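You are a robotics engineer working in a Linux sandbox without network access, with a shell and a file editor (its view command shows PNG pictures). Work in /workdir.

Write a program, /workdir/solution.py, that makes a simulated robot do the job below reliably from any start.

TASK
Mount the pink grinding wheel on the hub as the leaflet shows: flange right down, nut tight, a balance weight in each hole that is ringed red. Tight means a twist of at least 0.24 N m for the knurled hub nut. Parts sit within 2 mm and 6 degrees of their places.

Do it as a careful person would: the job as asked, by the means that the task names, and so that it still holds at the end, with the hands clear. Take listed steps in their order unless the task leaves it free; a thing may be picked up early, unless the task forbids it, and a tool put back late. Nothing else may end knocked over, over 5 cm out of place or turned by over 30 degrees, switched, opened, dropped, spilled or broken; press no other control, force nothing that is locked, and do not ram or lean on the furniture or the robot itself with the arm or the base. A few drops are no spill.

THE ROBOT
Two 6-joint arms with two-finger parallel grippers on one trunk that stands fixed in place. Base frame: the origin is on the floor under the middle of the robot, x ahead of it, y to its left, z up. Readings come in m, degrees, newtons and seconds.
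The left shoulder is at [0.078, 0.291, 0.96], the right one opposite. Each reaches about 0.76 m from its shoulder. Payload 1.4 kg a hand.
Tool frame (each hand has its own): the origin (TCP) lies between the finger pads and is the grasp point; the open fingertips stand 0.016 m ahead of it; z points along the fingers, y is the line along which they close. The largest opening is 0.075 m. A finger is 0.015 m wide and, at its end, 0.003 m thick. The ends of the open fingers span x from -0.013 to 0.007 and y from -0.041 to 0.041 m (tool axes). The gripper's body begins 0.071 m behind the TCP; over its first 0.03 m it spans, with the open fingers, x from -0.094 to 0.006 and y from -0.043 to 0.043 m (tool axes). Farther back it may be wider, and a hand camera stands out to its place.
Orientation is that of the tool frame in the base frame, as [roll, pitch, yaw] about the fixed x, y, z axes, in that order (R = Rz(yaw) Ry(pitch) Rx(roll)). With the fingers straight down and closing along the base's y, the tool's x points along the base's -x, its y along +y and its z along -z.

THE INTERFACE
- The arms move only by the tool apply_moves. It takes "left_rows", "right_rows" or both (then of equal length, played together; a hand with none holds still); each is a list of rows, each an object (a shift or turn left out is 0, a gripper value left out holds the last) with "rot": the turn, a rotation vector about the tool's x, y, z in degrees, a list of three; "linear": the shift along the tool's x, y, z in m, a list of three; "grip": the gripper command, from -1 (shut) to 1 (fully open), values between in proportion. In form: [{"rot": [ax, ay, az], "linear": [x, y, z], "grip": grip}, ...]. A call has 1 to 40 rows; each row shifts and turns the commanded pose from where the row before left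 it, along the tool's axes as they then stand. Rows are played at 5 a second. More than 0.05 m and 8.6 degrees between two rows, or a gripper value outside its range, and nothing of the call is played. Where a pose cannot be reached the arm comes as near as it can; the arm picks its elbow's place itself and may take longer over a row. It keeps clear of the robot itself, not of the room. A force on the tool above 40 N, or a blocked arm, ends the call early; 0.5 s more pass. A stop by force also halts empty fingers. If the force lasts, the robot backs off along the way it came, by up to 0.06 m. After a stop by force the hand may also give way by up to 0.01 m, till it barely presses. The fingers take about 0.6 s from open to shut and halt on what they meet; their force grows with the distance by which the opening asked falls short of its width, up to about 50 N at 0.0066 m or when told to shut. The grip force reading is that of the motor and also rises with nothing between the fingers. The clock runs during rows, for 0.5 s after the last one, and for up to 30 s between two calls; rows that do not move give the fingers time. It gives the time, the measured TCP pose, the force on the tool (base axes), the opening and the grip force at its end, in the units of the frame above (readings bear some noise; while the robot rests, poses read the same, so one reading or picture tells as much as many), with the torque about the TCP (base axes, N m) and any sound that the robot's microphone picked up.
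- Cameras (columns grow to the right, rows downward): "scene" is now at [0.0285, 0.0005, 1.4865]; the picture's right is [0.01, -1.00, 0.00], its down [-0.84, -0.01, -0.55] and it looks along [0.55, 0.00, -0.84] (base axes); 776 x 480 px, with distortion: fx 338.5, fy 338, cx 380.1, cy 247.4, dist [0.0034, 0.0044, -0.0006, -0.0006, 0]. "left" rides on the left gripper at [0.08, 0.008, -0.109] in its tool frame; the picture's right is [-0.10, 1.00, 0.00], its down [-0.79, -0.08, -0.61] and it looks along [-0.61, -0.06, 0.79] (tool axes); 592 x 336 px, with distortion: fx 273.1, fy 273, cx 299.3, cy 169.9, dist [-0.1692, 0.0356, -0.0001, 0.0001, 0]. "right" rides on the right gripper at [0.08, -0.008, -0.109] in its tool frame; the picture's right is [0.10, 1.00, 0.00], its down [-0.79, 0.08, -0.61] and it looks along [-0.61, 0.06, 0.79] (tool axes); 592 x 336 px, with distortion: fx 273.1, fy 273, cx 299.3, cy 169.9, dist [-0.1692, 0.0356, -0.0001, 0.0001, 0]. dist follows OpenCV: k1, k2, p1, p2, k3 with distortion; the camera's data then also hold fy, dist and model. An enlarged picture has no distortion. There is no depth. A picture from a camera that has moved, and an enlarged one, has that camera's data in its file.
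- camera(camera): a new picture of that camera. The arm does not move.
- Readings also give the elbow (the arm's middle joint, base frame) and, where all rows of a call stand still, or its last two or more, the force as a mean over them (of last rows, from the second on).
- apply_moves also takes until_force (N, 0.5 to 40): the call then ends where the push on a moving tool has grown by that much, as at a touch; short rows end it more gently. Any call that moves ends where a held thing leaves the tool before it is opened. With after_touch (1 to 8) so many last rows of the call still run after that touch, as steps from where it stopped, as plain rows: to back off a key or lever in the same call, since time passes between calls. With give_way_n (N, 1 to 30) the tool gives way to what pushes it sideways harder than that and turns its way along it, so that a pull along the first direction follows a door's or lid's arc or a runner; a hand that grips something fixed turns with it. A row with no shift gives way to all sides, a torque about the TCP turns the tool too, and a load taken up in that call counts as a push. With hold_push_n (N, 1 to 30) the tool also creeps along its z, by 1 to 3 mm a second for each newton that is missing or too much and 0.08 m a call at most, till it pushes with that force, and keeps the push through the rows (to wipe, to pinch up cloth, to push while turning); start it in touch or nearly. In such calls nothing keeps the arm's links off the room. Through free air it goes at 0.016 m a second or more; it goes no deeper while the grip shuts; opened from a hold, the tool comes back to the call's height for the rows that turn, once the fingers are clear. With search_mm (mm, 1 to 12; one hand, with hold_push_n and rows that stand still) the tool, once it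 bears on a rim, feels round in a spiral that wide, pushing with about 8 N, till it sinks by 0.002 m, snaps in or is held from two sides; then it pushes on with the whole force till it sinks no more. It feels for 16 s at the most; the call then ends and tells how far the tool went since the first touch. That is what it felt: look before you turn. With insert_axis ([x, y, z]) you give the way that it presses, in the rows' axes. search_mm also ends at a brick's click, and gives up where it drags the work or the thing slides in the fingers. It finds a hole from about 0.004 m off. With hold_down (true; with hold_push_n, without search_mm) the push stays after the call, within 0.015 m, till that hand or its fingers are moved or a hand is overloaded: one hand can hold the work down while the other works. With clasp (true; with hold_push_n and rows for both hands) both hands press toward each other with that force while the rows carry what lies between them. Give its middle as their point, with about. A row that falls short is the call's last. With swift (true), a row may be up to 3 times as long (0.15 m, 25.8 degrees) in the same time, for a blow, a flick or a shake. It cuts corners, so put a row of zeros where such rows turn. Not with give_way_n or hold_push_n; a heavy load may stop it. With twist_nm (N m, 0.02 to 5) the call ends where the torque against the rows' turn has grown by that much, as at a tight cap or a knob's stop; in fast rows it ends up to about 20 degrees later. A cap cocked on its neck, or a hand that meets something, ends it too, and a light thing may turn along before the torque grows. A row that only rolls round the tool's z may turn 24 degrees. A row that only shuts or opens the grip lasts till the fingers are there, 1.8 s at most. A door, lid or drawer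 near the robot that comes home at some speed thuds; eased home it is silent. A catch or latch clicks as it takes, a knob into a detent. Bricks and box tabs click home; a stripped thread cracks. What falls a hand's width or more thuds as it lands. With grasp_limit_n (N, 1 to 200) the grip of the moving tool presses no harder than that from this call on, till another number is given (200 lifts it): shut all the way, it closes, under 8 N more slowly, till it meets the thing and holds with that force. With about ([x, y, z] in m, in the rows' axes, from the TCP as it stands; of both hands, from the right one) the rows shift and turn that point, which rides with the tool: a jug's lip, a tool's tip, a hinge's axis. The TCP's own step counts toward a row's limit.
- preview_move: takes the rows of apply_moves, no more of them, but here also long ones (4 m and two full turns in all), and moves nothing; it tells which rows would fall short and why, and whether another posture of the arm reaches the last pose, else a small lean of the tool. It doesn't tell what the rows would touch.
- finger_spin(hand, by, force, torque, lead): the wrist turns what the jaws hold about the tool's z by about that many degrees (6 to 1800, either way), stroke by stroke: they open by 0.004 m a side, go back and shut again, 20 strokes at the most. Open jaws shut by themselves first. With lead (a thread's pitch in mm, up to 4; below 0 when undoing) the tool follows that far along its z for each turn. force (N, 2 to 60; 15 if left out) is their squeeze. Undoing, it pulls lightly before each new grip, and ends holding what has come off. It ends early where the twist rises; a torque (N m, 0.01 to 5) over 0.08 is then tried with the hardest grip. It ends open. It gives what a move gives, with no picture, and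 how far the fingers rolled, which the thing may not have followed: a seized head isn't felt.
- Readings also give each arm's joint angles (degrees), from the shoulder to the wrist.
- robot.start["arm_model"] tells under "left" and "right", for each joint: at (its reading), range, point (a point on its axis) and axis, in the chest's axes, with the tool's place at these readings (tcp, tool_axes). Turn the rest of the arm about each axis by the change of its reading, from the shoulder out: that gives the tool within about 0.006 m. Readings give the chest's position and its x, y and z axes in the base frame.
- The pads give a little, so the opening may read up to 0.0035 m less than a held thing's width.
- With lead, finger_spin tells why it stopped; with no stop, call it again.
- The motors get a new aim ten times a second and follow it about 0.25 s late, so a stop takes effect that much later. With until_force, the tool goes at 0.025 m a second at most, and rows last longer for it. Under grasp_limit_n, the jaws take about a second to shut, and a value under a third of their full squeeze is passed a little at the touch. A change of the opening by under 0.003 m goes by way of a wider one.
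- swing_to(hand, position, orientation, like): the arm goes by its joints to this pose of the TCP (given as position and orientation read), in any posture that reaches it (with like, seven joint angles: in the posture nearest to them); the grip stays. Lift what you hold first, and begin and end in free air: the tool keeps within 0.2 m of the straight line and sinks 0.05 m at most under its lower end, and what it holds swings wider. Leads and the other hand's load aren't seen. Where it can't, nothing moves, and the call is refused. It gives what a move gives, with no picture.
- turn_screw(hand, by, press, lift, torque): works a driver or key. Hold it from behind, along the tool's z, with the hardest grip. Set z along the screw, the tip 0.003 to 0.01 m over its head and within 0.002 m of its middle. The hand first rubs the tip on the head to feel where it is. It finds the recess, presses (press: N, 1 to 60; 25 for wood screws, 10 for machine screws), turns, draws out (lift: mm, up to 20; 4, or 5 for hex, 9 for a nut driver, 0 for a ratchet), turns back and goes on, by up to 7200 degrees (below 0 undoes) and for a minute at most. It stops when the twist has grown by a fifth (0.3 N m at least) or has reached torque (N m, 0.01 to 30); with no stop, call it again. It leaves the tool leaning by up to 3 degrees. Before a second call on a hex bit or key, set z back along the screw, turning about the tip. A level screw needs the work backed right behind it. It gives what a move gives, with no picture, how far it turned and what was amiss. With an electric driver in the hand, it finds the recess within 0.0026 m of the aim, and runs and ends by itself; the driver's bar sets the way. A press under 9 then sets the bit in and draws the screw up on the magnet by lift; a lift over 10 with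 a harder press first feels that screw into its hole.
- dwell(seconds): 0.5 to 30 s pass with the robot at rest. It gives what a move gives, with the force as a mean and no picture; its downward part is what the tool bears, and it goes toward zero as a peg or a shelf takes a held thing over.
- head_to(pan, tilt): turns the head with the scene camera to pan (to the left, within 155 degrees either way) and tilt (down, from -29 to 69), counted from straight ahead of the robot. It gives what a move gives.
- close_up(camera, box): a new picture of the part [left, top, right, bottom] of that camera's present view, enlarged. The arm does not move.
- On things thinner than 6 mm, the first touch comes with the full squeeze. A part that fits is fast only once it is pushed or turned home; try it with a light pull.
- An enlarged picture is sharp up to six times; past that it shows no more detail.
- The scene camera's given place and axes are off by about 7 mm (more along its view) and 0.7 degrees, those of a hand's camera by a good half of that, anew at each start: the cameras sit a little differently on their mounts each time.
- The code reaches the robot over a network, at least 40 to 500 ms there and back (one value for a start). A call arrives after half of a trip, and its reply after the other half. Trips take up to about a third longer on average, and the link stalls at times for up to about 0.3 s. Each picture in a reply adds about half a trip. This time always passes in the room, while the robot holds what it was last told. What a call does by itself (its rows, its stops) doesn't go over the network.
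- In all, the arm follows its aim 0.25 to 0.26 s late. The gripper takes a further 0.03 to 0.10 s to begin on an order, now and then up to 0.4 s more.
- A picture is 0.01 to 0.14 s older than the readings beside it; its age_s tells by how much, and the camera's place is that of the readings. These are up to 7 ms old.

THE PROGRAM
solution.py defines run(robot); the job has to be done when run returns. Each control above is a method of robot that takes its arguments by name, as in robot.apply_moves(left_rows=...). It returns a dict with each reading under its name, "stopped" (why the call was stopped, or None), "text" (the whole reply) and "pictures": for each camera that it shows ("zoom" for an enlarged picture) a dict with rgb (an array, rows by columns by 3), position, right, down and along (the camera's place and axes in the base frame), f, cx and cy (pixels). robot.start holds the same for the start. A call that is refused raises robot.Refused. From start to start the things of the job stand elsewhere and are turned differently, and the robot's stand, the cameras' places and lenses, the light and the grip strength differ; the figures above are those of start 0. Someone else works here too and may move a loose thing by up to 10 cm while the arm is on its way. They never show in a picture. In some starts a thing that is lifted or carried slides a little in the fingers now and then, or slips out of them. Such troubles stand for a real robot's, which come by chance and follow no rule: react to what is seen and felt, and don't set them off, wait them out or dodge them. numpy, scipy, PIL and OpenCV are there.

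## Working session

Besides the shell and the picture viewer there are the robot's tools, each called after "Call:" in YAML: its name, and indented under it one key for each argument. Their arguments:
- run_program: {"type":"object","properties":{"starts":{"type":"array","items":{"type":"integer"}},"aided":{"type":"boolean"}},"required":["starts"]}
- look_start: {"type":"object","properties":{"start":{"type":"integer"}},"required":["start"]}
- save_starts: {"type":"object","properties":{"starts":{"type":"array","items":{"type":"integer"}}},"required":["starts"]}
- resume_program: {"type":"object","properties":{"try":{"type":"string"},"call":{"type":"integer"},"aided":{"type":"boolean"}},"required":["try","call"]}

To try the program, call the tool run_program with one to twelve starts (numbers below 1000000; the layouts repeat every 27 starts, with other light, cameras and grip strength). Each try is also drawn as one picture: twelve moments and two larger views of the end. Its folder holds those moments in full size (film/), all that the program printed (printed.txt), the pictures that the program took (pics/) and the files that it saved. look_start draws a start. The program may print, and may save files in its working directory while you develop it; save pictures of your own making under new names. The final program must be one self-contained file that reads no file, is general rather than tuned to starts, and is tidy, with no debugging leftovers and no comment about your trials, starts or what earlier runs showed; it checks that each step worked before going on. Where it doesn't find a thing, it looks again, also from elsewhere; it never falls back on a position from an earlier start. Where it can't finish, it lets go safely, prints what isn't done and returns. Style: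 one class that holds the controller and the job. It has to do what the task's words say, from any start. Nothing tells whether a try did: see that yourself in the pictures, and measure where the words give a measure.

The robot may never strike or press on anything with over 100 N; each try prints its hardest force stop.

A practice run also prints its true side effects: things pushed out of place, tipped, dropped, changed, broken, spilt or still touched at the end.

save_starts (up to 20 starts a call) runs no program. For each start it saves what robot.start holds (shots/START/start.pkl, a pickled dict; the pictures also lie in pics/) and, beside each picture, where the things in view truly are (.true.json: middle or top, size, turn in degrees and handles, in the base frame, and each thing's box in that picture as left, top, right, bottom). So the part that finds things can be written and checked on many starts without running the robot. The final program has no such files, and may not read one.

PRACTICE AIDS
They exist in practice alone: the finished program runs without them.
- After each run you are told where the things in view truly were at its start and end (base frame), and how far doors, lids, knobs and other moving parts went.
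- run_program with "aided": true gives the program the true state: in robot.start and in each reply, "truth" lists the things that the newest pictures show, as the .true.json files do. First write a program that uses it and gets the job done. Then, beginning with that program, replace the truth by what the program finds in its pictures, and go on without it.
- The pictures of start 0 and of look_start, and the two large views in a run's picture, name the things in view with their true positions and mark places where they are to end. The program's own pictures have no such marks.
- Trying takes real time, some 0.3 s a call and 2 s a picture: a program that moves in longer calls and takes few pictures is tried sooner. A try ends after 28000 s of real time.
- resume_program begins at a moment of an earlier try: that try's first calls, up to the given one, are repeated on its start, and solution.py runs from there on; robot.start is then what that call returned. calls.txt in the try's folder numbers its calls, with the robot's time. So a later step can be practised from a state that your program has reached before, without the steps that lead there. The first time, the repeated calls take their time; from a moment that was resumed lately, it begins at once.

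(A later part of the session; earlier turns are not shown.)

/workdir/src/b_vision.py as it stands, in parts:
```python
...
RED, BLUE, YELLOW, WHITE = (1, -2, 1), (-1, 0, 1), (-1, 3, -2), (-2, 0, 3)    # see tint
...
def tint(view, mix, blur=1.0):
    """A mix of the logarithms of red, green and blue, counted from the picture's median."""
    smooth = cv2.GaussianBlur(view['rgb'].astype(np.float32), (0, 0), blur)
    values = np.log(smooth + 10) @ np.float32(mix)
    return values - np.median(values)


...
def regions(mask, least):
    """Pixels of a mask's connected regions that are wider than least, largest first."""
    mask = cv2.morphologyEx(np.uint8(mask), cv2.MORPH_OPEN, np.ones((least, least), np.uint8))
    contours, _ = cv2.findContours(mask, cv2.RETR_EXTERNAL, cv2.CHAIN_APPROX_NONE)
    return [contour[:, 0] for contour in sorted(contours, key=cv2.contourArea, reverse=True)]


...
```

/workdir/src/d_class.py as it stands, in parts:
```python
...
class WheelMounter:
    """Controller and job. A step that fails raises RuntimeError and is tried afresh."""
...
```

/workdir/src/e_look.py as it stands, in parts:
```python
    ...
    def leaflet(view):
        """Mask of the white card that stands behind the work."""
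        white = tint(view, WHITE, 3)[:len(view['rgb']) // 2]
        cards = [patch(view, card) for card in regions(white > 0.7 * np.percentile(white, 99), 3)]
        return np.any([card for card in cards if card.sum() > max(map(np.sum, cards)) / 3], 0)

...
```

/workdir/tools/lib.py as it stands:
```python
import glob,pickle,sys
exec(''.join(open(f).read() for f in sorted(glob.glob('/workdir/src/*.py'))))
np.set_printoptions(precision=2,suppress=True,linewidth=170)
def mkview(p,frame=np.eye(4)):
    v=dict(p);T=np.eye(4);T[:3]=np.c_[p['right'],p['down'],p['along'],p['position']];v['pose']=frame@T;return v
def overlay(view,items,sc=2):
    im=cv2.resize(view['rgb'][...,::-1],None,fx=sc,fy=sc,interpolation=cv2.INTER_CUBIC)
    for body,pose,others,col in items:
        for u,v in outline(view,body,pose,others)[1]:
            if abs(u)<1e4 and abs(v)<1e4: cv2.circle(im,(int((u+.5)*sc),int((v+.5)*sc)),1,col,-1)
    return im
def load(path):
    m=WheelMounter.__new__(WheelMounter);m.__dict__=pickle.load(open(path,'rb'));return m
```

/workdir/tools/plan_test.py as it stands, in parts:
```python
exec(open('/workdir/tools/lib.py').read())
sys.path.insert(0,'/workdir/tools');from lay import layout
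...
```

```bash
cd /workdir; mkdir -p data/ov; for d in runs/03[5689]_start*; do s=${d##*start}; cp $d/pics/006_zoom.png data/ov/$s.png; done; ls data/ov | wc -l; cat > /tmp/p.py <<'E'
exec(open('/workdir/tools/lib.py').read())
ims=[]
for f in sorted(glob.glob('/workdir/data/ov/*.png'),key=lambda f:int(f.split('/')[-1][:-4]))[:25]:
    im=cv2.imread(f);v=dict(rgb=im[...,::-1].copy());c=WheelMounter.leaflet(v)
    cs,_=cv2.findContours(np.uint8(c),0,1);cv2.drawContours(im,cs,-1,(0,255,0),3)
    for b in regions((tint(v,YELLOW,2)>.22)&~c,15)[:1]: cv2.drawContours(im,[b[:,None]],-1,(255,0,0),3)
    cv2.putText(im,f.split('/')[-1],(10,460),0,1.5,(255,255,255),3)
    ims.append(cv2.resize(im,(310,192),interpolation=cv2.INTER_AREA))
while len(ims)%5: ims.append(ims[0]*0)
cv2.imwrite('/tmp/o.png',np.vstack([np.hstack(ims[i:i+5]) for i in range(0,len(ims),5)]))
E
python3 /tmp/p.py
```

```text
25
```

View /tmp/o.png

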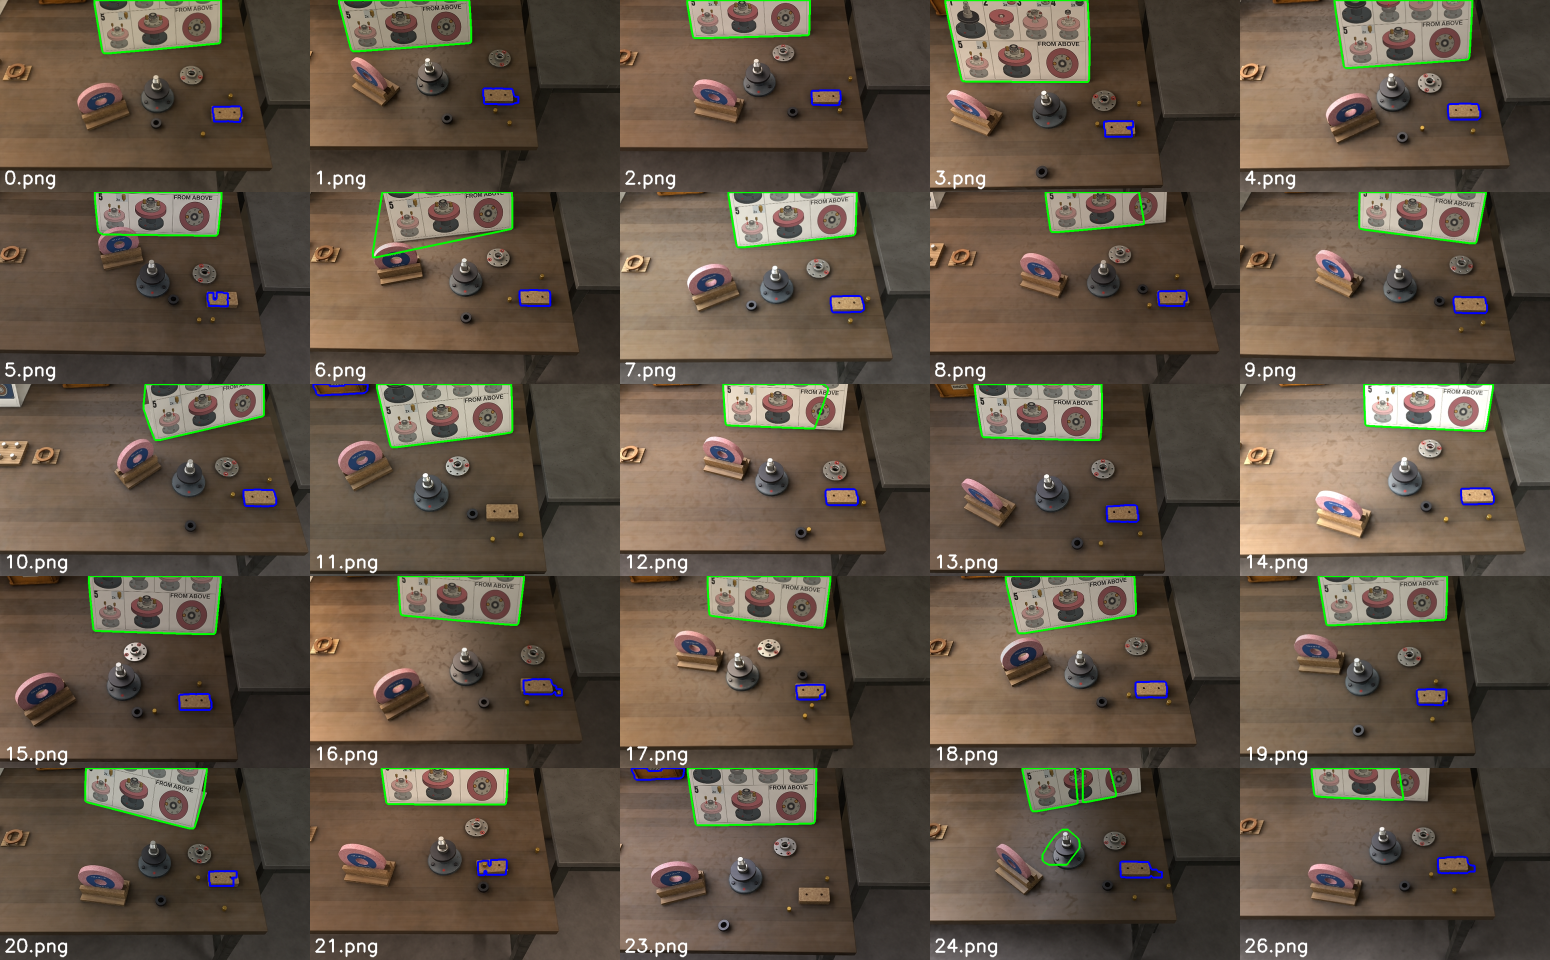

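```bash
cd /workdir; sed -n '/^\[7[89] /,/^\[85 /p' runs/038_start4/log.txt | sed 's/  */ /g' | cut -c1-150; echo; sed -n '/^\[52[0-9] .*PLACE/,/^\[603 /p' runs/038_start4/log.txt | grep -Ev "fit x|fit flange" | sed 's/  */ /g' | cut -c1-130 | awk 'NR<14 || NR>52'; cd runs/038_start4; ls fit058[0-9]* fit059* fit060[0-2]* | tr '\n' ' '
```

```text
[78 t106.0] fit wheel q 0.78 d [ 0.2 0.1 -0.2 0. 0. -0. ] at [499.9 53.9 832.5] tilt 176.8
[78 t106.0] SIGHT from seat [ 1.3 -0.3 19.4] axis [ 0. -3.2] yaw -97.3
[78 t106.0] settle 26 calls, left [-0.2 0.3 -0.4 -0.7 0.7 -0.4]
[79 t109.3] dip 0.012 got [ 0.02 1.18 -0.09 -0.2 0.02 -0.06] lead [ 0.08 2.28 0.12 1.01 -0.11 0.05]
[80 t109.3] fit hub q 0.45 d [-0.1 -0.2 -1.3 -0.2 0.1 0. ] at [498.7 53.7 741.8] tilt 0.6
[81 t109.3] fit wheel q 0.76 d [-0. 0.1 0.1 -0.3 -0.1 0. ] at [497.7 54.1 825.7] tilt 176.7
[81 t109.3] SIGHT from seat [-0.8 -0.2 12.6] axis [ 0.8 -3.2] yaw -73.9
[82 t116.8] work_in got [ 0.09 3.15 -2.12 -3. 0.33 -1.74] lead [-0. -0.65 0.41 0.63 0.28 0.04]
[83 t116.8] fit hub q 0.39 d [ 0.1 1. 1.5 0.2 -0.1 0. ] at [498.9 54.9 744.6] tilt 0.3
[84 t116.8] fit hub q 0.38 d [-0.1 1.1 1.4 0.3 0.1 0. ] at [498.7 55. 744.6] tilt 0.1
[84 t116.8] PROBLEM the left camera does not find the hub
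[85 t120.2] follow l 2 [ -3. 57. 116. -65. 64. -77.] err [-0.56 6.44 0.66 4.22 -6.01 7.02] bias [ 0.2 -2.9 -0.8 -2.3 0.1 -0.4] lag [0.2 3. 1. 0.2 1.2 

[521 t802.7] PLACE ['right']
[522 t808.9] follow r 3 [ 29. 54. 44. 53. -39. -59.] err [-0.26 -1.11 1.79 0.29 0.16 -0.16] bias [ 0.5 0.1 -1.8 0.3 -0.4 0.5] lag 
[523 t811.4] follow r 1 [ 29. 55. 49. 46. -39. -59.] err [ 0.1 -0.35 0.3 -0.41 0.09 0.21] bias [ 0.4 0.3 -1.9 0.5 -0.4 0.4] lag [0
[525 t811.4] fit weight q 0.79 d [ 0.1 0.2 -1.5 0. -0.6 0. ] at [524.4 35.5 857. ] tilt 0.2
[525 t811.4] SIGHT from seat [ 4.2 2.7 32.7] axis [ 0.2 -0. ] yaw -126.9
[527 t811.4] fit weight q 0.84 d [ 0. -0.1 0. -0.3 -0.1 -0. ] at [526.2 36.2 860.4] tilt 0.5
[527 t811.4] SIGHT from seat [ 6. 3.4 36.1] axis [-0.5 -0.1] yaw -127.0
[528 t815.5] follow r 1 [ 29. 58. 48. 46. -40. -59.] err [-0.09 0.53 -0.63 -0.2 -0.32 -0.02] bias [ 0.4 0. -1.9 0.5 -0.4 0.4] lag 
[530 t815.5] fit weight q 0.84 d [-0.1 0.4 -0.1 0.3 0. -0. ] at [519.9 33.9 830. ] tilt 2.6
[530 t815.5] SIGHT from seat [-0.3 1.1 5.7] axis [2.5 0.9] yaw -126.8
[531 t817.8] tap [ 0. -0.65 0. 0.22 0.35 0. ] got [-0.05 -0.95 -0.04 0. 1.07 -0.06]
[533 t817.8] fit weight q 0.79 d [ 0.1 -0.4 0.1 -0. 0. 0. ] at [524.2 31.6 838.4] tilt 1.8
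[533 t817.8] SIGHT from seat [ 4. -1.2 14.1] axis [1.1 1.4] yaw -127.3
[573 t850.5] tap [0. 0.37 0. 0.7 0. 0. ] got [0.08 0.23 0.28 0.87 0.14 0.02]
[575 t850.5] fit weight q 0.80 d [-0. 0. -0. -0. 0.1 0. ] at [519.9 32.8 835.1] tilt 3.2
[575 t850.5] SIGHT from seat [-0.3 0. 10.8] axis [3. 1.] yaw -127.0
[576 t852.8] tap [ 0. 0. 0. -0.33 0.05 0. ] got [-0.02 0.76 -0.69 -0.34 0.33 -0. ]
[578 t852.8] fit weight q 0.85 d [ 0. -0.1 0. -0.2 0.1 0. ] at [522.4 32.5 831.2] tilt 3.0
[578 t852.8] SIGHT from seat [ 2.3 -0.3 6.9] axis [2.7 1.4] yaw -127.0
[579 t855.1] tap [ 0. -0.43 0. 0.33 -0.45 0. ] got [-0.07 -1.03 0.07 -0.29 -0.54 -0. ]
[581 t855.1] fit weight q 0.78 d [ 0. 0.1 -0. 0.3 -0.1 -0. ] at [524.9 35.2 842.8] tilt 1.5
[581 t855.1] SIGHT from seat [ 4.7 2.4 18.5] axis [1.5 0.2] yaw -127.1
[582 t857.4] tap [ 0. 0.72 0. 0.54 -0.05 0. ] got [-0.04 0.85 -0.51 1.02 0.13 -0.1 ]
[584 t857.4] fit weight q 0.81 d [-0. 0. -0. -0.1 0. 0. ] at [521. 33.3 835.1] tilt 2.9
[584 t857.4] SIGHT from seat [ 0.9 0.5 10.8] axis [2.8 0.8] yaw -126.9
[584 t857.4] settle 59 calls, left [ 0. 0. -0.3 0.5 -3. -0.5]
[585 t861.7] dip 0.012 got [ 0.01 1.12 -0.36 -1.23 -0.18 0.09] lead [0.03 2. 0.88 0.2 0.05 0.01]
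[587 t861.7] fit weight q 0.85 d [ 0. -0.2 0. -0.1 0.1 0. ] at [524.4 34.7 831.2] tilt 2.5
[587 t861.7] SIGHT from seat [4.2 1.9 6.9] axis [2.4 0.7] yaw -127.0
[588 t869.3] work_in got [-0.08 -3.58 8.96 -8.56 -0.43 0.44] lead [ 0.47 -1.5 2.43 -0.51 1.64 0.13]
[590 t869.3] fit weight q 0.76 d [-0. 0.2 -0. 0.1 -0. -0. ] at [533.9 37. 823.8] tilt 1.3
[590 t869.3] SIGHT from seat [13.7 4.2 -0.5] axis [ 0.2 -1.3] yaw -127.7
[590 t869.3] RELEASE ['right']
[593 t873.6] grip (0.02,) 0.0195 0.1
[594 t875.9] follow r 1 [ 25. 54. 54. 43. -41. -62.] err [-0.74 0.49 1.15 -0.39 0.48 -0.29] bias [ 0.3 -0.2 -0.5 0.2 -0.2 0.1] lag
[594 t875.9] SURVEY []
[595 t882.0] follow r 1 [-49. -7. 85. 80. 1. 1.] err [ 0.93 -1.68 -0.1 0.49 0.7 0.59] bias [ 0. 0.3 -0.5 0. -0.5 -0.1] lag [1.1 1.
[599 t883.2] INSPECT flange q 0.69 aside 0.2 height 0.5 tilt 0.5 yaw -0.4
[600 t883.2] fit weight q 0.24 d [-3.8 3.1 -0.6 -0. 0. -0. ] at [516.3 35.9 827.2] tilt 0.4
[600 t883.2] INSPECT first weight q 0.28 aside 3.2 height -2.9 tilt 0.4 yaw 0.0
[601 t883.2] fit weight q 0.29 d [-1.2 -2.1 -0.5 -0.3 -0.4 0.3] at [482.7 -59.4 742.6] tilt 0.5
[601 t883.2] fit weight q 0.62 d [ 15.4 13.8 0. -0.1 -0.1 -75. ] at [485.3 -43.5 749.1] tilt 89.9
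[602 t883.2] fit weight q 0.74 d [-0. 0. -0.7 -0.3 -0.2 -0. ] at [ 376.3 -177.6 742.4] tilt 0.4
[602 t883.2] fit weight q 0.37 d [ 3.1 5.3 0. 0.1 0.2 -25.8] at [ 365.5 -172.4 749.1] tilt 90.2
[602 t883.2] PLAN first weight 29.2 right lean 80 [ 23. 57. 72. 40. -8. 100.] [ 21. 62. 64. 14. -77. -58.] [520.14 32.78 824.3 ]
[602 t883.2] PICK ['right', 'first weight', 0.02]
[603 t888.4] grip (0.075,) 0.0751 0.1
fit0580_x.jpg fit0581_weight.jpg fit0583_x.jpg fit0584_weight.jpg fit0586_x.jpg fit0587_weight.jpg fit0589_x.jpg fit0590_weight.jpg fit0599_flange.jpg fit0600_weight.jpg fit0601_weight.jpg fit0602_weight.jpg 
```

```bash
cd /workdir; ls; ls runs | tail -5; wc -l src/*.py; cat src/d_class.py
```

```text
backup
data
pics
runs
shots
solution.py
src
start0
tools
039_start20
039_start21
039_start24
039_start26
039_start8
  137 src/a_geom.py
  216 src/b_vision.py
  121 src/c_arm.py
  335 src/d_class.py
  215 src/e_look.py
   73 src/f_plan.py
  151 src/g_handle.py
   70 src/h_nut.py
   60 src/i_job.py
 1378 total

# ---------------------------------------------------------------- the job

PARTS = ('wheel', 'flange', 'nut', 'first weight', 'second weight')
# Colour, radius and height of the blob that betrays a part, and how far off its axis that lies.
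CUES = dict(hub=(BLUE, 0.05, 0.02, 0.05), wheel=(BLUE, 0.035, 0.074, 0.05),
            flange=(RED, 0.006, 0.01, 0.04), nut=(BLUE, 0.015, 0.012, 0.015),
            weight=(YELLOW, 0.007, 0.015, 0.012))
CRADLE = shape([(0, [(70, -74), (70, -30)])])    # from the middle of the wheel standing in it
BENCH_HEIGHT = 0.75    # where the search for the hub begins
MATCHED = 0.45    # least share of a shape's edges that counts as seeing it


# By part: the height of its origin above the bench when mounted, the width that is gripped,
# and the openings that go round it and that let go of it.
SEATS = dict(wheel=0.07, flange=0.078, nut=0.1, weight=0.081)
WEIGHTS = dict(wheel=4.2, flange=4.1, nut=0.6, weight=0.2)
WIDTHS = dict(wheel=0.016, flange=0.033, nut=0.031, weight=0.012)
OPENINGS = dict(wheel=0.044, flange=0.052, nut=0.048, weight=0.028)
RELEASES = dict(wheel=0.044, flange=0.046, nut=0.044, weight=0.02)
# The rims that a part passes on its way down: how far above its seat it meets each,
# how far towards the flat it keeps there, and how well it has to be lined up (millimetres).
RIMS = dict(wheel=[(55.3, 0, 2), (15.5, 0, 0.6)], flange=[(39.3, 1.2, 0.8), (21, 0.3, 0.6)],
            nut=[(17.3, 0, 0.5)], weight=[(7, 0, 0.35)])
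# Heights above the seat: where the hand aims, where it may let go, and where a part counts as on.
DEPTHS = dict(wheel=(6, 10, 4), flange=(-4, 2, 2.3), nut=(5, 10.5, 12), weight=(-3, 4, 2.5))
TWIST = 0.38    # newton metres, safely above the 0.24 that count as tight
MOST_TURNS = 12
MOST_TRIES = 8    # for each part


def kind(name):
    return name.split()[-1]


def grasps(name):
    """Tool poses in a part's frame, by turn about the part and by lean; the cost of each lean."""
    turns = np.arange(0, 360, 2.5 if name == 'wheel' else 7.5)[:, None]
    if name == 'wheel':
        leans = np.arange(-45, 46, 7.5)
        rim = (turn('z', turns) @ shift(-0.044) @ turn('z', leans) @ turn('y', 90) @ turn('z', 90)
               @ shift(0.002, 0, -0.0165))
        return np.vstack([rim, turn('x', 180) @ rim]), (leans / 40) ** 2
    leans = np.arange(-50, 101, 5.0)
    lowest = dict(flange=12, nut=3.5, weight=10.5)[kind(name)]    # the fingertips' corner
    heights = lowest + 6.5 * np.cos(np.radians(leans)) + 7 * np.abs(np.sin(np.radians(leans)))
    return (np.array([shift(z=height / 1000) for height in heights]) @ leaning(turns, leans)
            @ shift(0.002, 0, -0.01), ((leans - 15) / 20) ** 2)


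class WheelMounter:
    """Controller and job. A step that fails raises RuntimeError and is tried afresh."""

    def __init__(self, robot):
        self.robot = robot
        self.arms = [self.describe(name) for name in ('left', 'right')]
        self.note(robot.start)
        for arm in self.arms:
            arm.command = inverse(arm, arm.reading)
            arm.lens = as_view(robot.start['pictures'][arm.name], arm.reading)
        self.scene = as_view(robot.start['pictures']['scene'])
        self.shapes = {name: SHAPES[kind(name)] for name in ('hub', *PARTS)}
        self.poses = {}
        self.mounted = []
        self.ringed = []
        self.threaded = self.tight = False    # the nut
        self.bench = BENCH_HEIGHT
        self.cradle = []
        self.clutter = []

    def describe(self, name):
        start = self.robot.start
        points = np.add(start['arm_model'][name]['point'], start['chest position'])
        return SimpleNamespace(
            name=name, base=np.r_[points[0, :2], points[1, 2]],
            zero=np.zeros(6), stand=np.eye(4), sightings=[],    # true pose against readings
            offset=np.eye(4),    # stand, as corrected by the latest look
            lag=np.array([0.5, 1.2, 1.0, 1.2, 1.3, 1.1]), bias=np.zeros(6),    # see sag and lead
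            doubt=np.tile(np.eye(2) * 0.1, (6, 1, 1)),    # covariance of bias and lag
            kick=np.zeros((2, 6)),    # learnt extra for a tap, backwards and forwards
            engaged=False,    # whether the fingers have gone round a part and not yet backed out
            origin=None,    # offset and the part's pose when it was picked up
            held=None, hold=np.eye(4))    # the part in the hand, and its pose in the tool frame

    # ------------------------------------------------------------ moving

    def note(self, reply):
        self.state = reply
        for arm in self.arms:
            arm.reading = shift(*reply[arm.name + '_position'])
            angles = reply[arm.name + '_orientation']
            arm.reading[:3, :3] = Rotation.from_euler('xyz', angles, degrees=True).as_matrix()

    @staticmethod
    def joints(arm):
        motors = inverse(arm, arm.reading)
        return motors - BACKLASH * np.tanh((arm.command - motors) / 0.15)

    def opening(self, arm):
        return self.state[arm.name + '_grip_width']

    def tool(self, arm, joints=None):
        """Where the tool truly is, now or at the given joint readings."""
        return arm.offset @ forward(arm, (self.joints(arm) if joints is None else joints) + arm.zero)

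    def joints_for(self, arm, pose):
        return inverse(arm, inv(arm.offset) @ pose) - arm.zero

    @staticmethod
    def sag(arm, joints):
        """How far the command has to lie off the joints to just hold them there."""
        if not arm.held:
            return arm.bias
        levers = np.degrees(jacobian(arm, joints, arm.hold)[2])
        return arm.bias + WEIGHTS[kind(arm.held)] * levers * SOFTNESS

    def nearest_joints(self, arm, pose):
        """Joint angles for a pose; at the arm's limits, its position counts before its turn."""
        def misfit(joints):
            return np.r_[gap(self.tool(arm, joints) @ arm.hold, goal) * (50, 50, 50, 1, 1, 0.5),
                         100 * min(pedestal_gap(arm, joints) - 0.012, 0)]

        sag = self.sag(arm, self.joints(arm))
        low, high = LOWEST - sag + arm.lag + 1, HIGHEST - sag - arm.lag - 1
        exact, goal = self.joints_for(arm, pose), pose @ arm.hold
        start = np.clip(self.joints(arm) if np.isnan(exact).any() else exact, low, high)
        return least_squares(misfit, start, bounds=(low, high)).x

    def play(self, arm, commands, **options):
        """Sends one row for each of the commanded joint angles; gives why it stopped, if it did."""
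        commands = np.vstack([arm.command, np.clip(commands, LOWEST + 0.5, HIGHEST - 0.5)])
        poses = forward(arm, commands)
        steps = [gap(np.eye(4), inv(a) @ b) for a, b in zip(poses, poses[1:])]
        rows = [dict(linear=step[:3].tolist(), rot=np.degrees(step[3:]).tolist()) for step in steps]
        for first in range(0, len(rows), 40):
            options[arm.name + '_rows'] = rows[first:first + 40]
            self.note(self.robot.apply_moves(**options))
            stopped = self.state['stopped'] or 'out of reach' in self.state['text'] and 'out of reach'
            if stopped:
                break
        arm.command = commands[-1]
        lost = arm.held and self.opening(arm) < 0.004 and self.unload(arm)
        if stopped:
            self.take_command(arm)
        if lost:
            raise RuntimeError(f'the {lost} slipped out of the fingers')
        return stopped

    def take_command(self, arm):
        """After a stop, makes the commanded pose a known one again."""
        joints = self.joints(arm)
        arm.command = np.clip(joints + self.sag(arm, joints), LOWEST + 0.5, HIGHEST - 0.5)
        pose = forward(arm, arm.command)
        angles = Rotation.from_matrix(pose[:3, :3]).as_euler('xyz', degrees=True)
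        with suppress(self.robot.Refused):
            self.note(self.robot.swing_to(hand=arm.name, position=pose[:3, 3].tolist(),
                                          orientation=angles.tolist(),
                                          like=self.state[arm.name + '_joint angles']))

    @staticmethod
    def pace(arm, commands, speed):
        """Rows that run the command through the given joint angles at an even pace."""
        commands = np.vstack([arm.command, commands])
        fine = np.vstack([np.linspace(a, b, 12) for a, b in zip(commands, commands[1:])])
        poses = forward(arm, fine)
        steps = np.array([gap(a, b) for a, b in zip(poses, poses[1:])])
        way = np.maximum(norm(steps[:, :3], axis=1) / 0.035, norm(steps[:, 3:], axis=1) / 0.13)
        way = np.r_[0, np.cumsum(np.maximum(way, np.abs(np.diff(fine, axis=0)).max(1) / 9))]
        marks = np.linspace(0, way[-1], int(way[-1] / speed) + 3)[1:]
        return list(np.transpose([np.interp(marks, way, joint) for joint in fine.T]))

    def lead(self, arm, path):
        """Commands that keep ahead of a path by what friction holds back, and the last ways."""
        commands, ways = [], np.zeros(6)
        for a, b in zip(path, path[1:]):
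            ways = np.where(np.abs(b - a) > 0.1, np.sign(b - a), ways)
            commands += [joints + self.sag(arm, joints) + arm.lag * ways for joints in (a, b)]
        return commands, ways

    def follow(self, arm, path, speed=1.0):
        """Takes the joints along a path through free air and leaves them at ease."""
        path = np.vstack([self.joints(arm), path])
        for share in (1, 0.4):
            commands, ways = self.lead(arm, path)
            rows = self.pace(arm, commands, speed * share)
            stopped = self.play(arm, rows + [rows[-1], rows[-1], path[-1] + self.sag(arm, path[-1])])
            if not stopped:
                return self.learn(arm, path, ways, rows[-1])
            distances = norm(path - self.joints(arm), axis=1)
            leg = (distances[:-1] + distances[1:] - norm(np.diff(path, axis=0), axis=1)).argmin()
            path = np.vstack([self.joints(arm), path[leg + 1:]])
        raise RuntimeError(f'the {arm.name} arm was {stopped}')

    def learn(self, arm, path, ways, command):
        """Updates bias and lag from how far the joints stayed behind at the end of a path."""
        joints = self.joints(arm)
        change = min(0.01 + 0.001 * np.ptp(path, axis=0).sum(), 0.08)
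        arm.doubt += np.diag([2 if arm.held else 0.5, 1]) * change
        surprises = command - joints - self.sag(arm, joints) - arm.lag * ways
        for j in np.flatnonzero(ways):
            row, surprise = np.array([1, ways[j]]), surprises[j]
            if ((joints[j] - path[:, j]) * ways[j]).max() < 0.3:    # it never broke loose
                surprise = ways[j] * max(surprise * ways[j] - 0.3, 0)
            gain = arm.doubt[j] @ row / (row @ arm.doubt[j] @ row + 0.03)
            arm.bias[j] += gain[0] * surprise
            arm.lag[j] = np.clip(arm.lag[j] + gain[1] * surprise, 0.2, 3)
            arm.doubt[j] -= np.outer(gain, row @ arm.doubt[j])

    def tap(self, arm, step):
        """Moves stuck joints by a fraction of a degree with one short pulse of the command."""
        before, ways = self.joints(arm), np.sign(step)
        side = np.int32(step > 0), np.arange(6)
        rest = before + self.sag(arm, before)
        pulse = ways * (1.4 * arm.lag + arm.kick[side]) + 2.2 * step
        self.play(arm, [rest, rest + pulse, rest, rest], swift=True)
        missed = (step - self.joints(arm) + before) * ways
        stuck = missed > 0.8 * np.abs(step)
        arm.kick[side] = np.clip(arm.kick[side] + np.clip(1.2 * missed + 0.15 * stuck, -0.4, 0.4),
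                                 -1, 1.5)

    def settle(self, arm, goal, across, upward=1.5, angle=2.0, look=None):
        """Brings the held part, or else the tool, within these millimetres and degrees of goal."""
        scale = np.diag(1 / np.r_[np.array([across, across, upward]) / 1000, np.radians([angle] * 3)])
        if arm.held:    # what counts is where a dip will take it
            scale[:2, 2] = self.dip_step(arm, 1000 / across)[1][:2]
        for count in range(20):
            if look:
                look()
            joints = self.joints(arm)
            error = scale @ gap(self.tool(arm) @ arm.hold, goal)
            if np.abs(error).max() < max(1, count / 10):
                return
            slopes = scale @ jacobian(arm, joints + arm.zero, arm.hold)
            step = self.easiest_step(slopes, error, joints + self.sag(arm, joints), arm.lag)
            if not step.any():
                return
            if np.abs(step).max() > 1.2:
                self.follow(arm, joints + step * (np.abs(step) > 0.4), 0.4)
            else:
                self.tap(arm, step)

    @staticmethod
    def easiest_step(slopes, error, joints, lag):
        """The joint step that cancels an error with the fewest and the finest joints."""
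        options = []
        for used in np.ndindex(*[2] * 6):
            part = slopes * used
            step = np.linalg.solve(part.T @ part + np.eye(6) * 0.05, part.T @ error)
            scatter = norm(part, axis=0) * (ROUGHNESS + 0.15 * np.minimum(np.abs(step), 1))
            command = joints + step + np.sign(step) * (lag + 0.5)
            if not ((command > HIGHEST) & (step > 0) | (command < LOWEST) & (step < 0)).any():
                options.append((np.hypot(norm(error - part @ step), norm(scatter)), step))
        return min(options, key=lambda option: option[0])[1]

    def line(self, arm, pose):
        """Joint angles along the straight line from the tool to a pose."""
        start = self.tool(arm)
        step = gap(start, pose)
        shares = np.linspace(0, 1, int(norm(step[:3]) / 0.04) + 2)[1:]
        return [self.nearest_joints(arm, moved(start, step * share)) for share in shares]

    def straight(self, arm, pose):
        self.follow(arm, self.line(arm, pose), 0.4)

    def dip_step(self, arm, depth):
        """The shoulder's turn that lowers the held part by depth, and the shift that it gives."""
        slope = jacobian(arm, self.joints(arm) + arm.zero, arm.hold)[:3, 1]
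        return -depth / slope[2], -depth * slope / slope[2]

    def dip(self, arm, depth):
        """Lowers or lifts by the shoulder alone, so that friction keeps the other joints put."""
        joints, command = self.joints(arm), arm.command.copy()
        command[1] = (joints + self.sag(arm, joints) + np.sign(depth) * arm.lag)[1]
        command[1] += self.dip_step(arm, depth)[0]
        self.play(arm, self.pace(arm, command, 0.1) + [command])

    def work_in(self, arm, goal):
        """Presses the held part towards a pose, wiggling the joints so that nothing sticks."""
        start, end = self.joints(arm), self.nearest_joints(arm, goal @ inv(arm.hold))
        rows = np.arange(1, 31)[:, None]
        wiggle = np.sin(2 * np.pi * (rows / (5, 1, 7.5, 6, 6, 5) + (0, 0.25, 0, 0, 0.25, 0.25)))
        fading = np.clip(np.minimum(rows, 30 - rows) / 4, 0, 1)
        self.play(arm, start + (end - start) * np.minimum(rows / 18, 1) + self.sag(arm, end)
                  + 1.3 * arm.lag * wiggle * fading)

    def ease(self, arm):
        """Takes all push off the arm where it stands."""
        joints = self.joints(arm)
        self.play(arm, self.pace(arm, joints + self.sag(arm, joints), 0.3))

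    def room(self, arm, joints, opening, without, doubt=0):
        """How far the arm and its load stay from all things but one, at each set of joint angles.

        With doubt, points count as that much closer for each metre from the fingers' ends.
        """
        def slack(points):
            return doubt * np.clip(norm(points, axis=-1) - 0.04, 0, 0.08)

        tools, hand = self.tool(arm, joints), hand_points(opening)
        if arm.held:
            hand = np.vstack([hand, carry(arm.hold, part_points(self.shapes[arm.held]))])
        posts, spikes = [(0, 0, 9, self.bench), PEDESTAL, *self.clutter], []
        for name in self.poses.keys() - {without}:
            posts += posts_of(self.shapes[name], self.poses[name])
            if name not in ('wheel', 'flange'):    # slim enough to get between the hand's points
                spikes += list(carry(self.poses[name], part_points(self.shapes[name])[-24::4]))
        spikes = carry(inv(tools), np.reshape(spikes, (-1, 3)))
        forearm = carry(arm.offset @ forearm_end(arm, joints + arm.zero), FOREARM_POINTS)
        return np.min([clearance(carry(tools, hand), posts, slack(hand)),
                       clearance(forearm, posts, 0.045),
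                       (hand_distance(spikes, opening) - slack(spikes)).min(-1, initial=1)], 0)

    def travel(self, arm, goal):
        """Goes to joint angles by the lowest way that keeps hand and load clear of things."""
        start, raises = self.joints(arm), np.array(list(np.ndindex(6, 6)))
        paths = np.array([[start, start + RAISE * a, goal + RAISE * b, goal] for a, b in raises])
        fine = np.hstack([np.linspace(paths[:, i], paths[:, i + 1], count, axis=1)
                          for i, count in enumerate((5, 30, 5))])
        room = self.room(arm, fine, self.opening(arm), arm.held)
        wanted = np.minimum(room[0, 0] + 0.001 * norm(fine - start, axis=2),
                            room[0, -1] + 0.001 * norm(fine - goal, axis=2))
        best = (1000 * (np.minimum(wanted, 0.04) - room).max(1) + raises.sum(1)).argmin()
        self.follow(arm, paths[best][[False, *(raises[best] > 0), True]], 0.7 if arm.held else 1)

    def park(self, arm):
        aside = np.array([np.sign(arm.base[1]) * 50, -5, 85, 80, 0, 0])
        if np.abs(self.joints(arm) - aside).max() > 8:
            self.travel(arm, aside)
        arm.offset = arm.stand

    def grip(self, arm, opening, force=200):
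        """Sets the opening; at zero the fingers shut with at most that force."""
        rows = [dict(grip=min(opening / 0.0375 - 1, 1)), {}]
        self.note(self.robot.apply_moves(**{arm.name + '_rows': rows}, grasp_limit_n=force))
```

```bash
cd /workdir; cat src/a_geom.py src/c_arm.py
```

```text
"""Mounts the grinding wheel, flange, nut and balance weights on the hub.

Parts are located by fitting their outlines to enlarged pictures. The scene camera
gives the common frame; each look with a hand camera tells how far that arm truly is
from its readings. Lengths are in metres, except in the shape tables (millimetres).
"""
from contextlib import suppress
from types import SimpleNamespace

import cv2
import numpy as np
from numpy.linalg import inv, norm
from scipy.optimize import least_squares
from scipy.spatial import ConvexHull
from scipy.spatial.transform import Rotation


# ---------------------------------------------------------------- frames

def shift(x=0.0, y=0.0, z=0.0):
    pose = np.eye(4)
    pose[:3, 3] = x, y, z
    return pose


def turn(axis, degrees):
    """Turn about 'x', 'y' or 'z'; an array of angles gives an array of poses."""
    angle = np.radians(degrees)
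    i, j = {'x': (1, 2), 'y': (2, 0), 'z': (0, 1)}[axis]
    pose = np.tile(np.eye(4), np.shape(angle) + (1, 1))
    pose[..., i, i] = pose[..., j, j] = np.cos(angle)
    pose[..., j, i], pose[..., i, j] = np.sin(angle), -np.sin(angle)
    return pose


def carry(pose, points):
    """Points given in a frame, as seen from that frame's parent."""
    if pose.ndim > 2:
        return points @ np.swapaxes(pose[..., :3, :3], -1, -2) + pose[..., None, :3, 3]
    return np.asarray(points) @ pose[:3, :3].T + pose[:3, 3]


def gap(start, end):
    """Shift and rotation vector (parent axes) that take one pose to another."""
    rotation = Rotation.from_matrix(end[:3, :3] @ start[:3, :3].T)
    return np.r_[end[:3, 3] - start[:3, 3], rotation.as_rotvec()]


def moved(pose, step):
    """The pose after a shift and a turn about its own origin, as given by gap."""
    result = shift(*(pose[:3, 3] + step[:3]))
    result[:3, :3] = Rotation.from_rotvec(step[3:]).as_matrix() @ pose[:3, :3]
    return result


def tilt(pose):
    return np.degrees(np.arccos(np.clip(pose[2, 2], -1, 1)))


def heading(pose):
    return np.degrees(np.arctan2(pose[1, 0] - pose[0, 1], pose[0, 0] + pose[1, 1]))


def upright(pose):
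    return shift(*pose[:3, 3]) @ turn('z', heading(pose))


def belief(millimetres, degrees, axes=np.eye(4)):
    """Information matrix of a pose known to these spreads along the given axes."""
    spread = np.r_[np.ones(3) * millimetres / 1000, np.radians(np.ones(3) * degrees)]
    basis = np.kron(np.eye(2), axes[:3, :3])
    return basis @ np.diag(spread ** -2.0) @ basis.T


# ---------------------------------------------------------------- shapes
# solids: (bore radius, [(radius, z), ...]) bodies of revolution
# rings:  (radius, z, x, y) circular edges
# sides:  (radius, z from, z to) cylinder walls, seen as two straight edges
# lines:  straight edges through the listed corners
# mark:   (x, z, degrees between the places where it may be) the red mark that shows the flat

def shape(solids=(), rings=(), sides=(), lines=(), mark=None):
    return dict(solids=list(solids), rings=[(*ring, 0, 0)[:4] for ring in rings],
                sides=list(sides), lines=list(lines), mark=mark)


def stacked(lower, upper, height):
    return shape(
        lower['solids'] + [(bore, [(r, z + height) for r, z in profile])
                           for bore, profile in upper['solids']],
        lower['rings'] + [(r, z + height, x, y) for r, z, x, y in upper['rings']],
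        lower['sides'] + [(r, a + height, b + height) for r, a, b in upper['sides']])


FLANGE_HOLES = [(30.5 * np.cos(a), 30.5 * np.sin(a)) for a in np.radians(range(0, 360, 45))]
SHAPES = dict(
    hub=shape(
        [(0, [(52, 0), (52, 10.5), (50.5, 12), (18, 12.01), (18, 53.99), (38, 54), (38, 62),
              (15.7, 62.01), (15.7, 75.2), (13.7, 77), (9.5, 77.01), (9.5, 99), (8, 99.01),
              (8, 116.3), (7, 117.3)])],
        [(52, 0), (52, 10.5), (18, 12.1), (38, 53.9), (38, 62), (15.7, 62.1), (15.7, 75.2),
         (7, 117.3), (4, 12.4, 40, 0)],
        [(52, 0, 10), (18, 12, 54), (38, 54, 62), (15.7, 62, 75), (8, 100, 116)],
        mark=(42, 12.4, 2)),
    wheel=shape(
        [(17, [(62.5, -8), (62.5, 8)])],
        [(r, side * z) for r, z in ((62.5, 8.01), (40.1, 8.05), (17.1, 8.05)) for side in (-1, 1)],
        [(62.5, -8, 8)]),
    flange=shape(
        [(10.3, [(38, 0.6), (38, 9.4), (37.4, 10), (16.5, 10.01), (16.5, 21.4), (15.9, 22)])],
        [(38, 0.6), (38, 9.45), (16.5, 10.4), (15.9, 22.05)]
        + [(3.4, 10.1, x, y) for x, y in FLANGE_HOLES],
        [(38, 0.6, 9.4), (16.5, 10.4, 21.4)],
        mark=(13, 22, 45)),
    nut=shape(
        [(8.4, [(11.6, 0), (11.6, 4.99), (14.9, 5), (15.7, 5.7), (15.7, 15.1), (14.9, 16)])],
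        [(8.56, -0.05), (11.7, 0.5), (15.8, 5.7), (15.8, 15.1), (15, 16.05), (8.56, 16.05)],
        [(15.9, 5.7, 15.1)]),
    weight=shape(
        [(0, [(2.45, 0), (2.45, 6.99), (5.5, 7), (6, 7.65), (6, 21.9), (5, 22.9)])],
        [(2.5, 0.55), (6, 7.65), (6, 21.9), (5, 22.93)],
        [(2.5, 0.5, 7), (6, 7.6, 22)]),
)
FINGER_SLANT = [(-9.4, 14), (-17.8, 5), (-24.5, -5), (-34, -20), (-44.3, -35)]    # x, z
FINGER_BACK = [(3.2, 14), (5.1, 4), (6.6, -6), (13.7, -25), (24.2, -50)]    # thickness, z
FINGER_END = 16.5


def finger_shape(opening):
    lines, half = [], opening * 500
    for side in (-1, 1):
        lines += [[(x, side * half, z) for x, z in FINGER_SLANT],
                  [(4, side * (half + t), z) for t, z in FINGER_BACK],
                  [(4, side * (half + t), FINGER_END) for t in (0.3, 1.1, 2)]]
    return shape(lines=lines)



# ---------------------------------------------------------------- arm geometry
# Joints, in degrees: swing, shoulder, elbow, wrist pitch, wrist yaw, roll.

LOWEST = np.array([-140, -88, 22, -88, -88, -118])
HIGHEST = np.array([140, 118, 175, 88, 88, 118])
SHOULDER, UPPER_ARM, FOREARM, CRANK, WRIST = 0.02, 0.264, 0.245, 0.06, 0.074
HAND = shift(0.044, 0, 0.1663)
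FOREARM_POINTS = np.linspace((0, 0, 0), (0, 0, -0.12), 4)    # within 4.5 cm of these
RAISE = np.array([0, -5, 1, 0, 0, 0])    # lifts the hand by about 4 cm
PEDESTAL = (-4.85, 0, 5, 0.86)    # the robot's own base plate, as a post: x, y, radius, top
BACKLASH = np.array([0.17, 0, 0, 0, 0.1, 0.07])    # the motors' play to either side
SOFTNESS = np.array([0.72, 0.72, 0.72, 5.7, 5.7, 5.7])    # degrees for a newton metre
ROUGHNESS = np.array([0.05, 0.13, 0.16, 0.04, 0.04, 0.5])    # scatter of the smallest steps


def forearm_end(arm, joints):
    return (shift(*arm.base) @ turn('z', joints[..., 0]) @ shift(SHOULDER)
            @ turn('y', joints[..., 1]) @ shift(z=UPPER_ARM)
            @ turn('y', joints[..., 2]) @ shift(-CRANK, 0, FOREARM))


def forward(arm, joints):
    return (forearm_end(arm, joints) @ turn('y', joints[..., 3]) @ shift(z=WRIST)
            @ turn('x', joints[..., 4]) @ turn('z', joints[..., 5]) @ HAND)


def inverse(arm, pose):
    """Joint angles for tool poses; not a number where a pose is too far away."""
    x, y, z = np.moveaxis((pose @ inv(HAND))[..., :3, 3] - arm.base, -1, 0)
    swing = np.arctan2(y, x)
    local = turn('z', -np.degrees(swing)) @ pose
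    pitch = (np.arctan2(local[..., 0, 2], local[..., 2, 2]) + 0.5) % (2 * np.pi) - 0.5
    out, up = np.hypot(x, y) - SHOULDER - WRIST * np.sin(pitch), z - WRIST * np.cos(pitch)
    link = np.hypot(FOREARM, CRANK)
    with np.errstate(invalid='ignore'):
        bend = np.arccos((out ** 2 + up ** 2 - UPPER_ARM ** 2 - link ** 2) / (2 * UPPER_ARM * link))
    shoulder = np.arctan2(out, up) - np.arctan2(np.sin(bend), UPPER_ARM / link + np.cos(bend))
    elbow = bend + np.arctan2(CRANK, FOREARM)
    return np.degrees(np.stack([swing, shoulder, elbow, pitch - shoulder - elbow,
                                -np.arcsin(np.clip(local[..., 1, 2], -1, 1)),
                                np.arctan2(local[..., 1, 0], local[..., 1, 1])], -1))


def margin(joints):
    """Degrees to the nearest joint limit."""
    return np.nan_to_num(np.minimum(joints - LOWEST, HIGHEST - joints).min(-1), nan=-90)


def pedestal_gap(arm, joints):
    """How far the forearm's end is from where the robot's guard for its own base stops it."""
    beyond = forearm_end(arm, joints)[..., [0, 2], 3] - (0.15, 0.845)
    return norm(np.maximum(beyond, 0), axis=-1) - 0.06


def jacobian(arm, joints, point=np.eye(4)):
    """How a frame riding on the tool shifts and turns for a degree of each joint."""
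    poses = forward(arm, joints + np.vstack([np.zeros(6), np.eye(6) * 0.01])) @ point
    return np.transpose([gap(poses[0], pose) * 100 for pose in poses[1:]])


def leaning(azimuth, lean):
    """Tool pointing down, its fingertips swung by lean towards azimuth."""
    return turn('z', azimuth) @ turn('y', 180 - lean)


def finger_sections(opening):
    """Corners of cuts across both fingers, from tip to root, in the tool frame."""
    return np.array([[[(x, side * (opening * 500 + t), z) for x in (slant, 5) for t in (0, thick)]
                      for z, slant, thick in ((16.5, -8, 3), (4, -18, 5), (-6, -25, 6.6),
                                              (-25, -37, 14), (-50, -54, 25), (-71, -70, 25))]
                     for side in (-1, 1)]) / 1000


def hand_pieces(opening):
    """Convex pieces of the fingers, then the gripper's body, the wrist and the camera."""
    boxes = [((-94, -44, 6), (-45, 0, 45), (-71, -105)),
             ((-80, -44, -8), (-38, 38), (-135, -170, -205)),
             ((45, 70, 97), (-22, 22), (-95, -125))]
    return ([np.vstack(cuts) for finger in finger_sections(opening)
             for cuts in zip(finger, finger[1:])]
            + [np.stack(np.meshgrid(*box), -1).reshape(-1, 3) / 1000 for box in boxes])


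def hand_points(opening):
    """Points on the hand and on the line of sight from its camera to the fingertips."""
    sight = np.linspace((0.008, 0, 0), (0.06, 0, -0.08), 9)
    return np.unique(np.vstack([*hand_pieces(opening), sight]), axis=0)


def hand_distance(points, opening):
    """Roughly how far points, given in the tool frame, lie outside the hand."""
    faces = [np.unique(ConvexHull(piece).equations.round(5), axis=0) for piece in hand_pieces(opening)]
    return np.min([(points @ face[:, :3].T + face[:, 3]).max(-1) for face in faces], 0)


def part_points(body):
    """Points on the outside of a shape."""
    return np.array([(r * np.cos(a), r * np.sin(a), z) for _, profile in body['solids']
                     for r, z in profile for a in np.radians(range(0, 360, 30))]) / 1000


def posts_of(body, pose):
    """Upright posts (x, y, radius, top) that cover a shape."""
    if abs(pose[2, 2]) > 0.95:
        return [(*pose[:2, 3], r / 1000, pose[2, 3] + pose[2, 2] * z / 1000)
                for r, z in dict(body['solids'][0][1]).items()]
    return [(x, y, 0.004, z) for x, y, z in carry(pose, part_points(body)) if z >= pose[2, 3]]


def clearance(points, posts, slack=0):
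    """Least distance from each set of points to the posts; below zero inside one."""
    least = np.full(points.shape[:-2], 0.05)
    low, high = points.reshape(-1, 3).min(0) - 0.1, points.reshape(-1, 3).max(0) + 0.1
    xs, ys, zs = np.moveaxis(points, -1, 0).astype(np.float32, order='C')
    for x, y, radius, top in np.float32(posts):
        if low[0] - radius < x < high[0] + radius and low[2] < top:
            aside = np.sqrt((xs - x) ** 2 + (ys - y) ** 2) - radius
            least = np.minimum(least, (np.maximum(aside, zs - top) - np.float32(slack)).min(-1))
    return least
```

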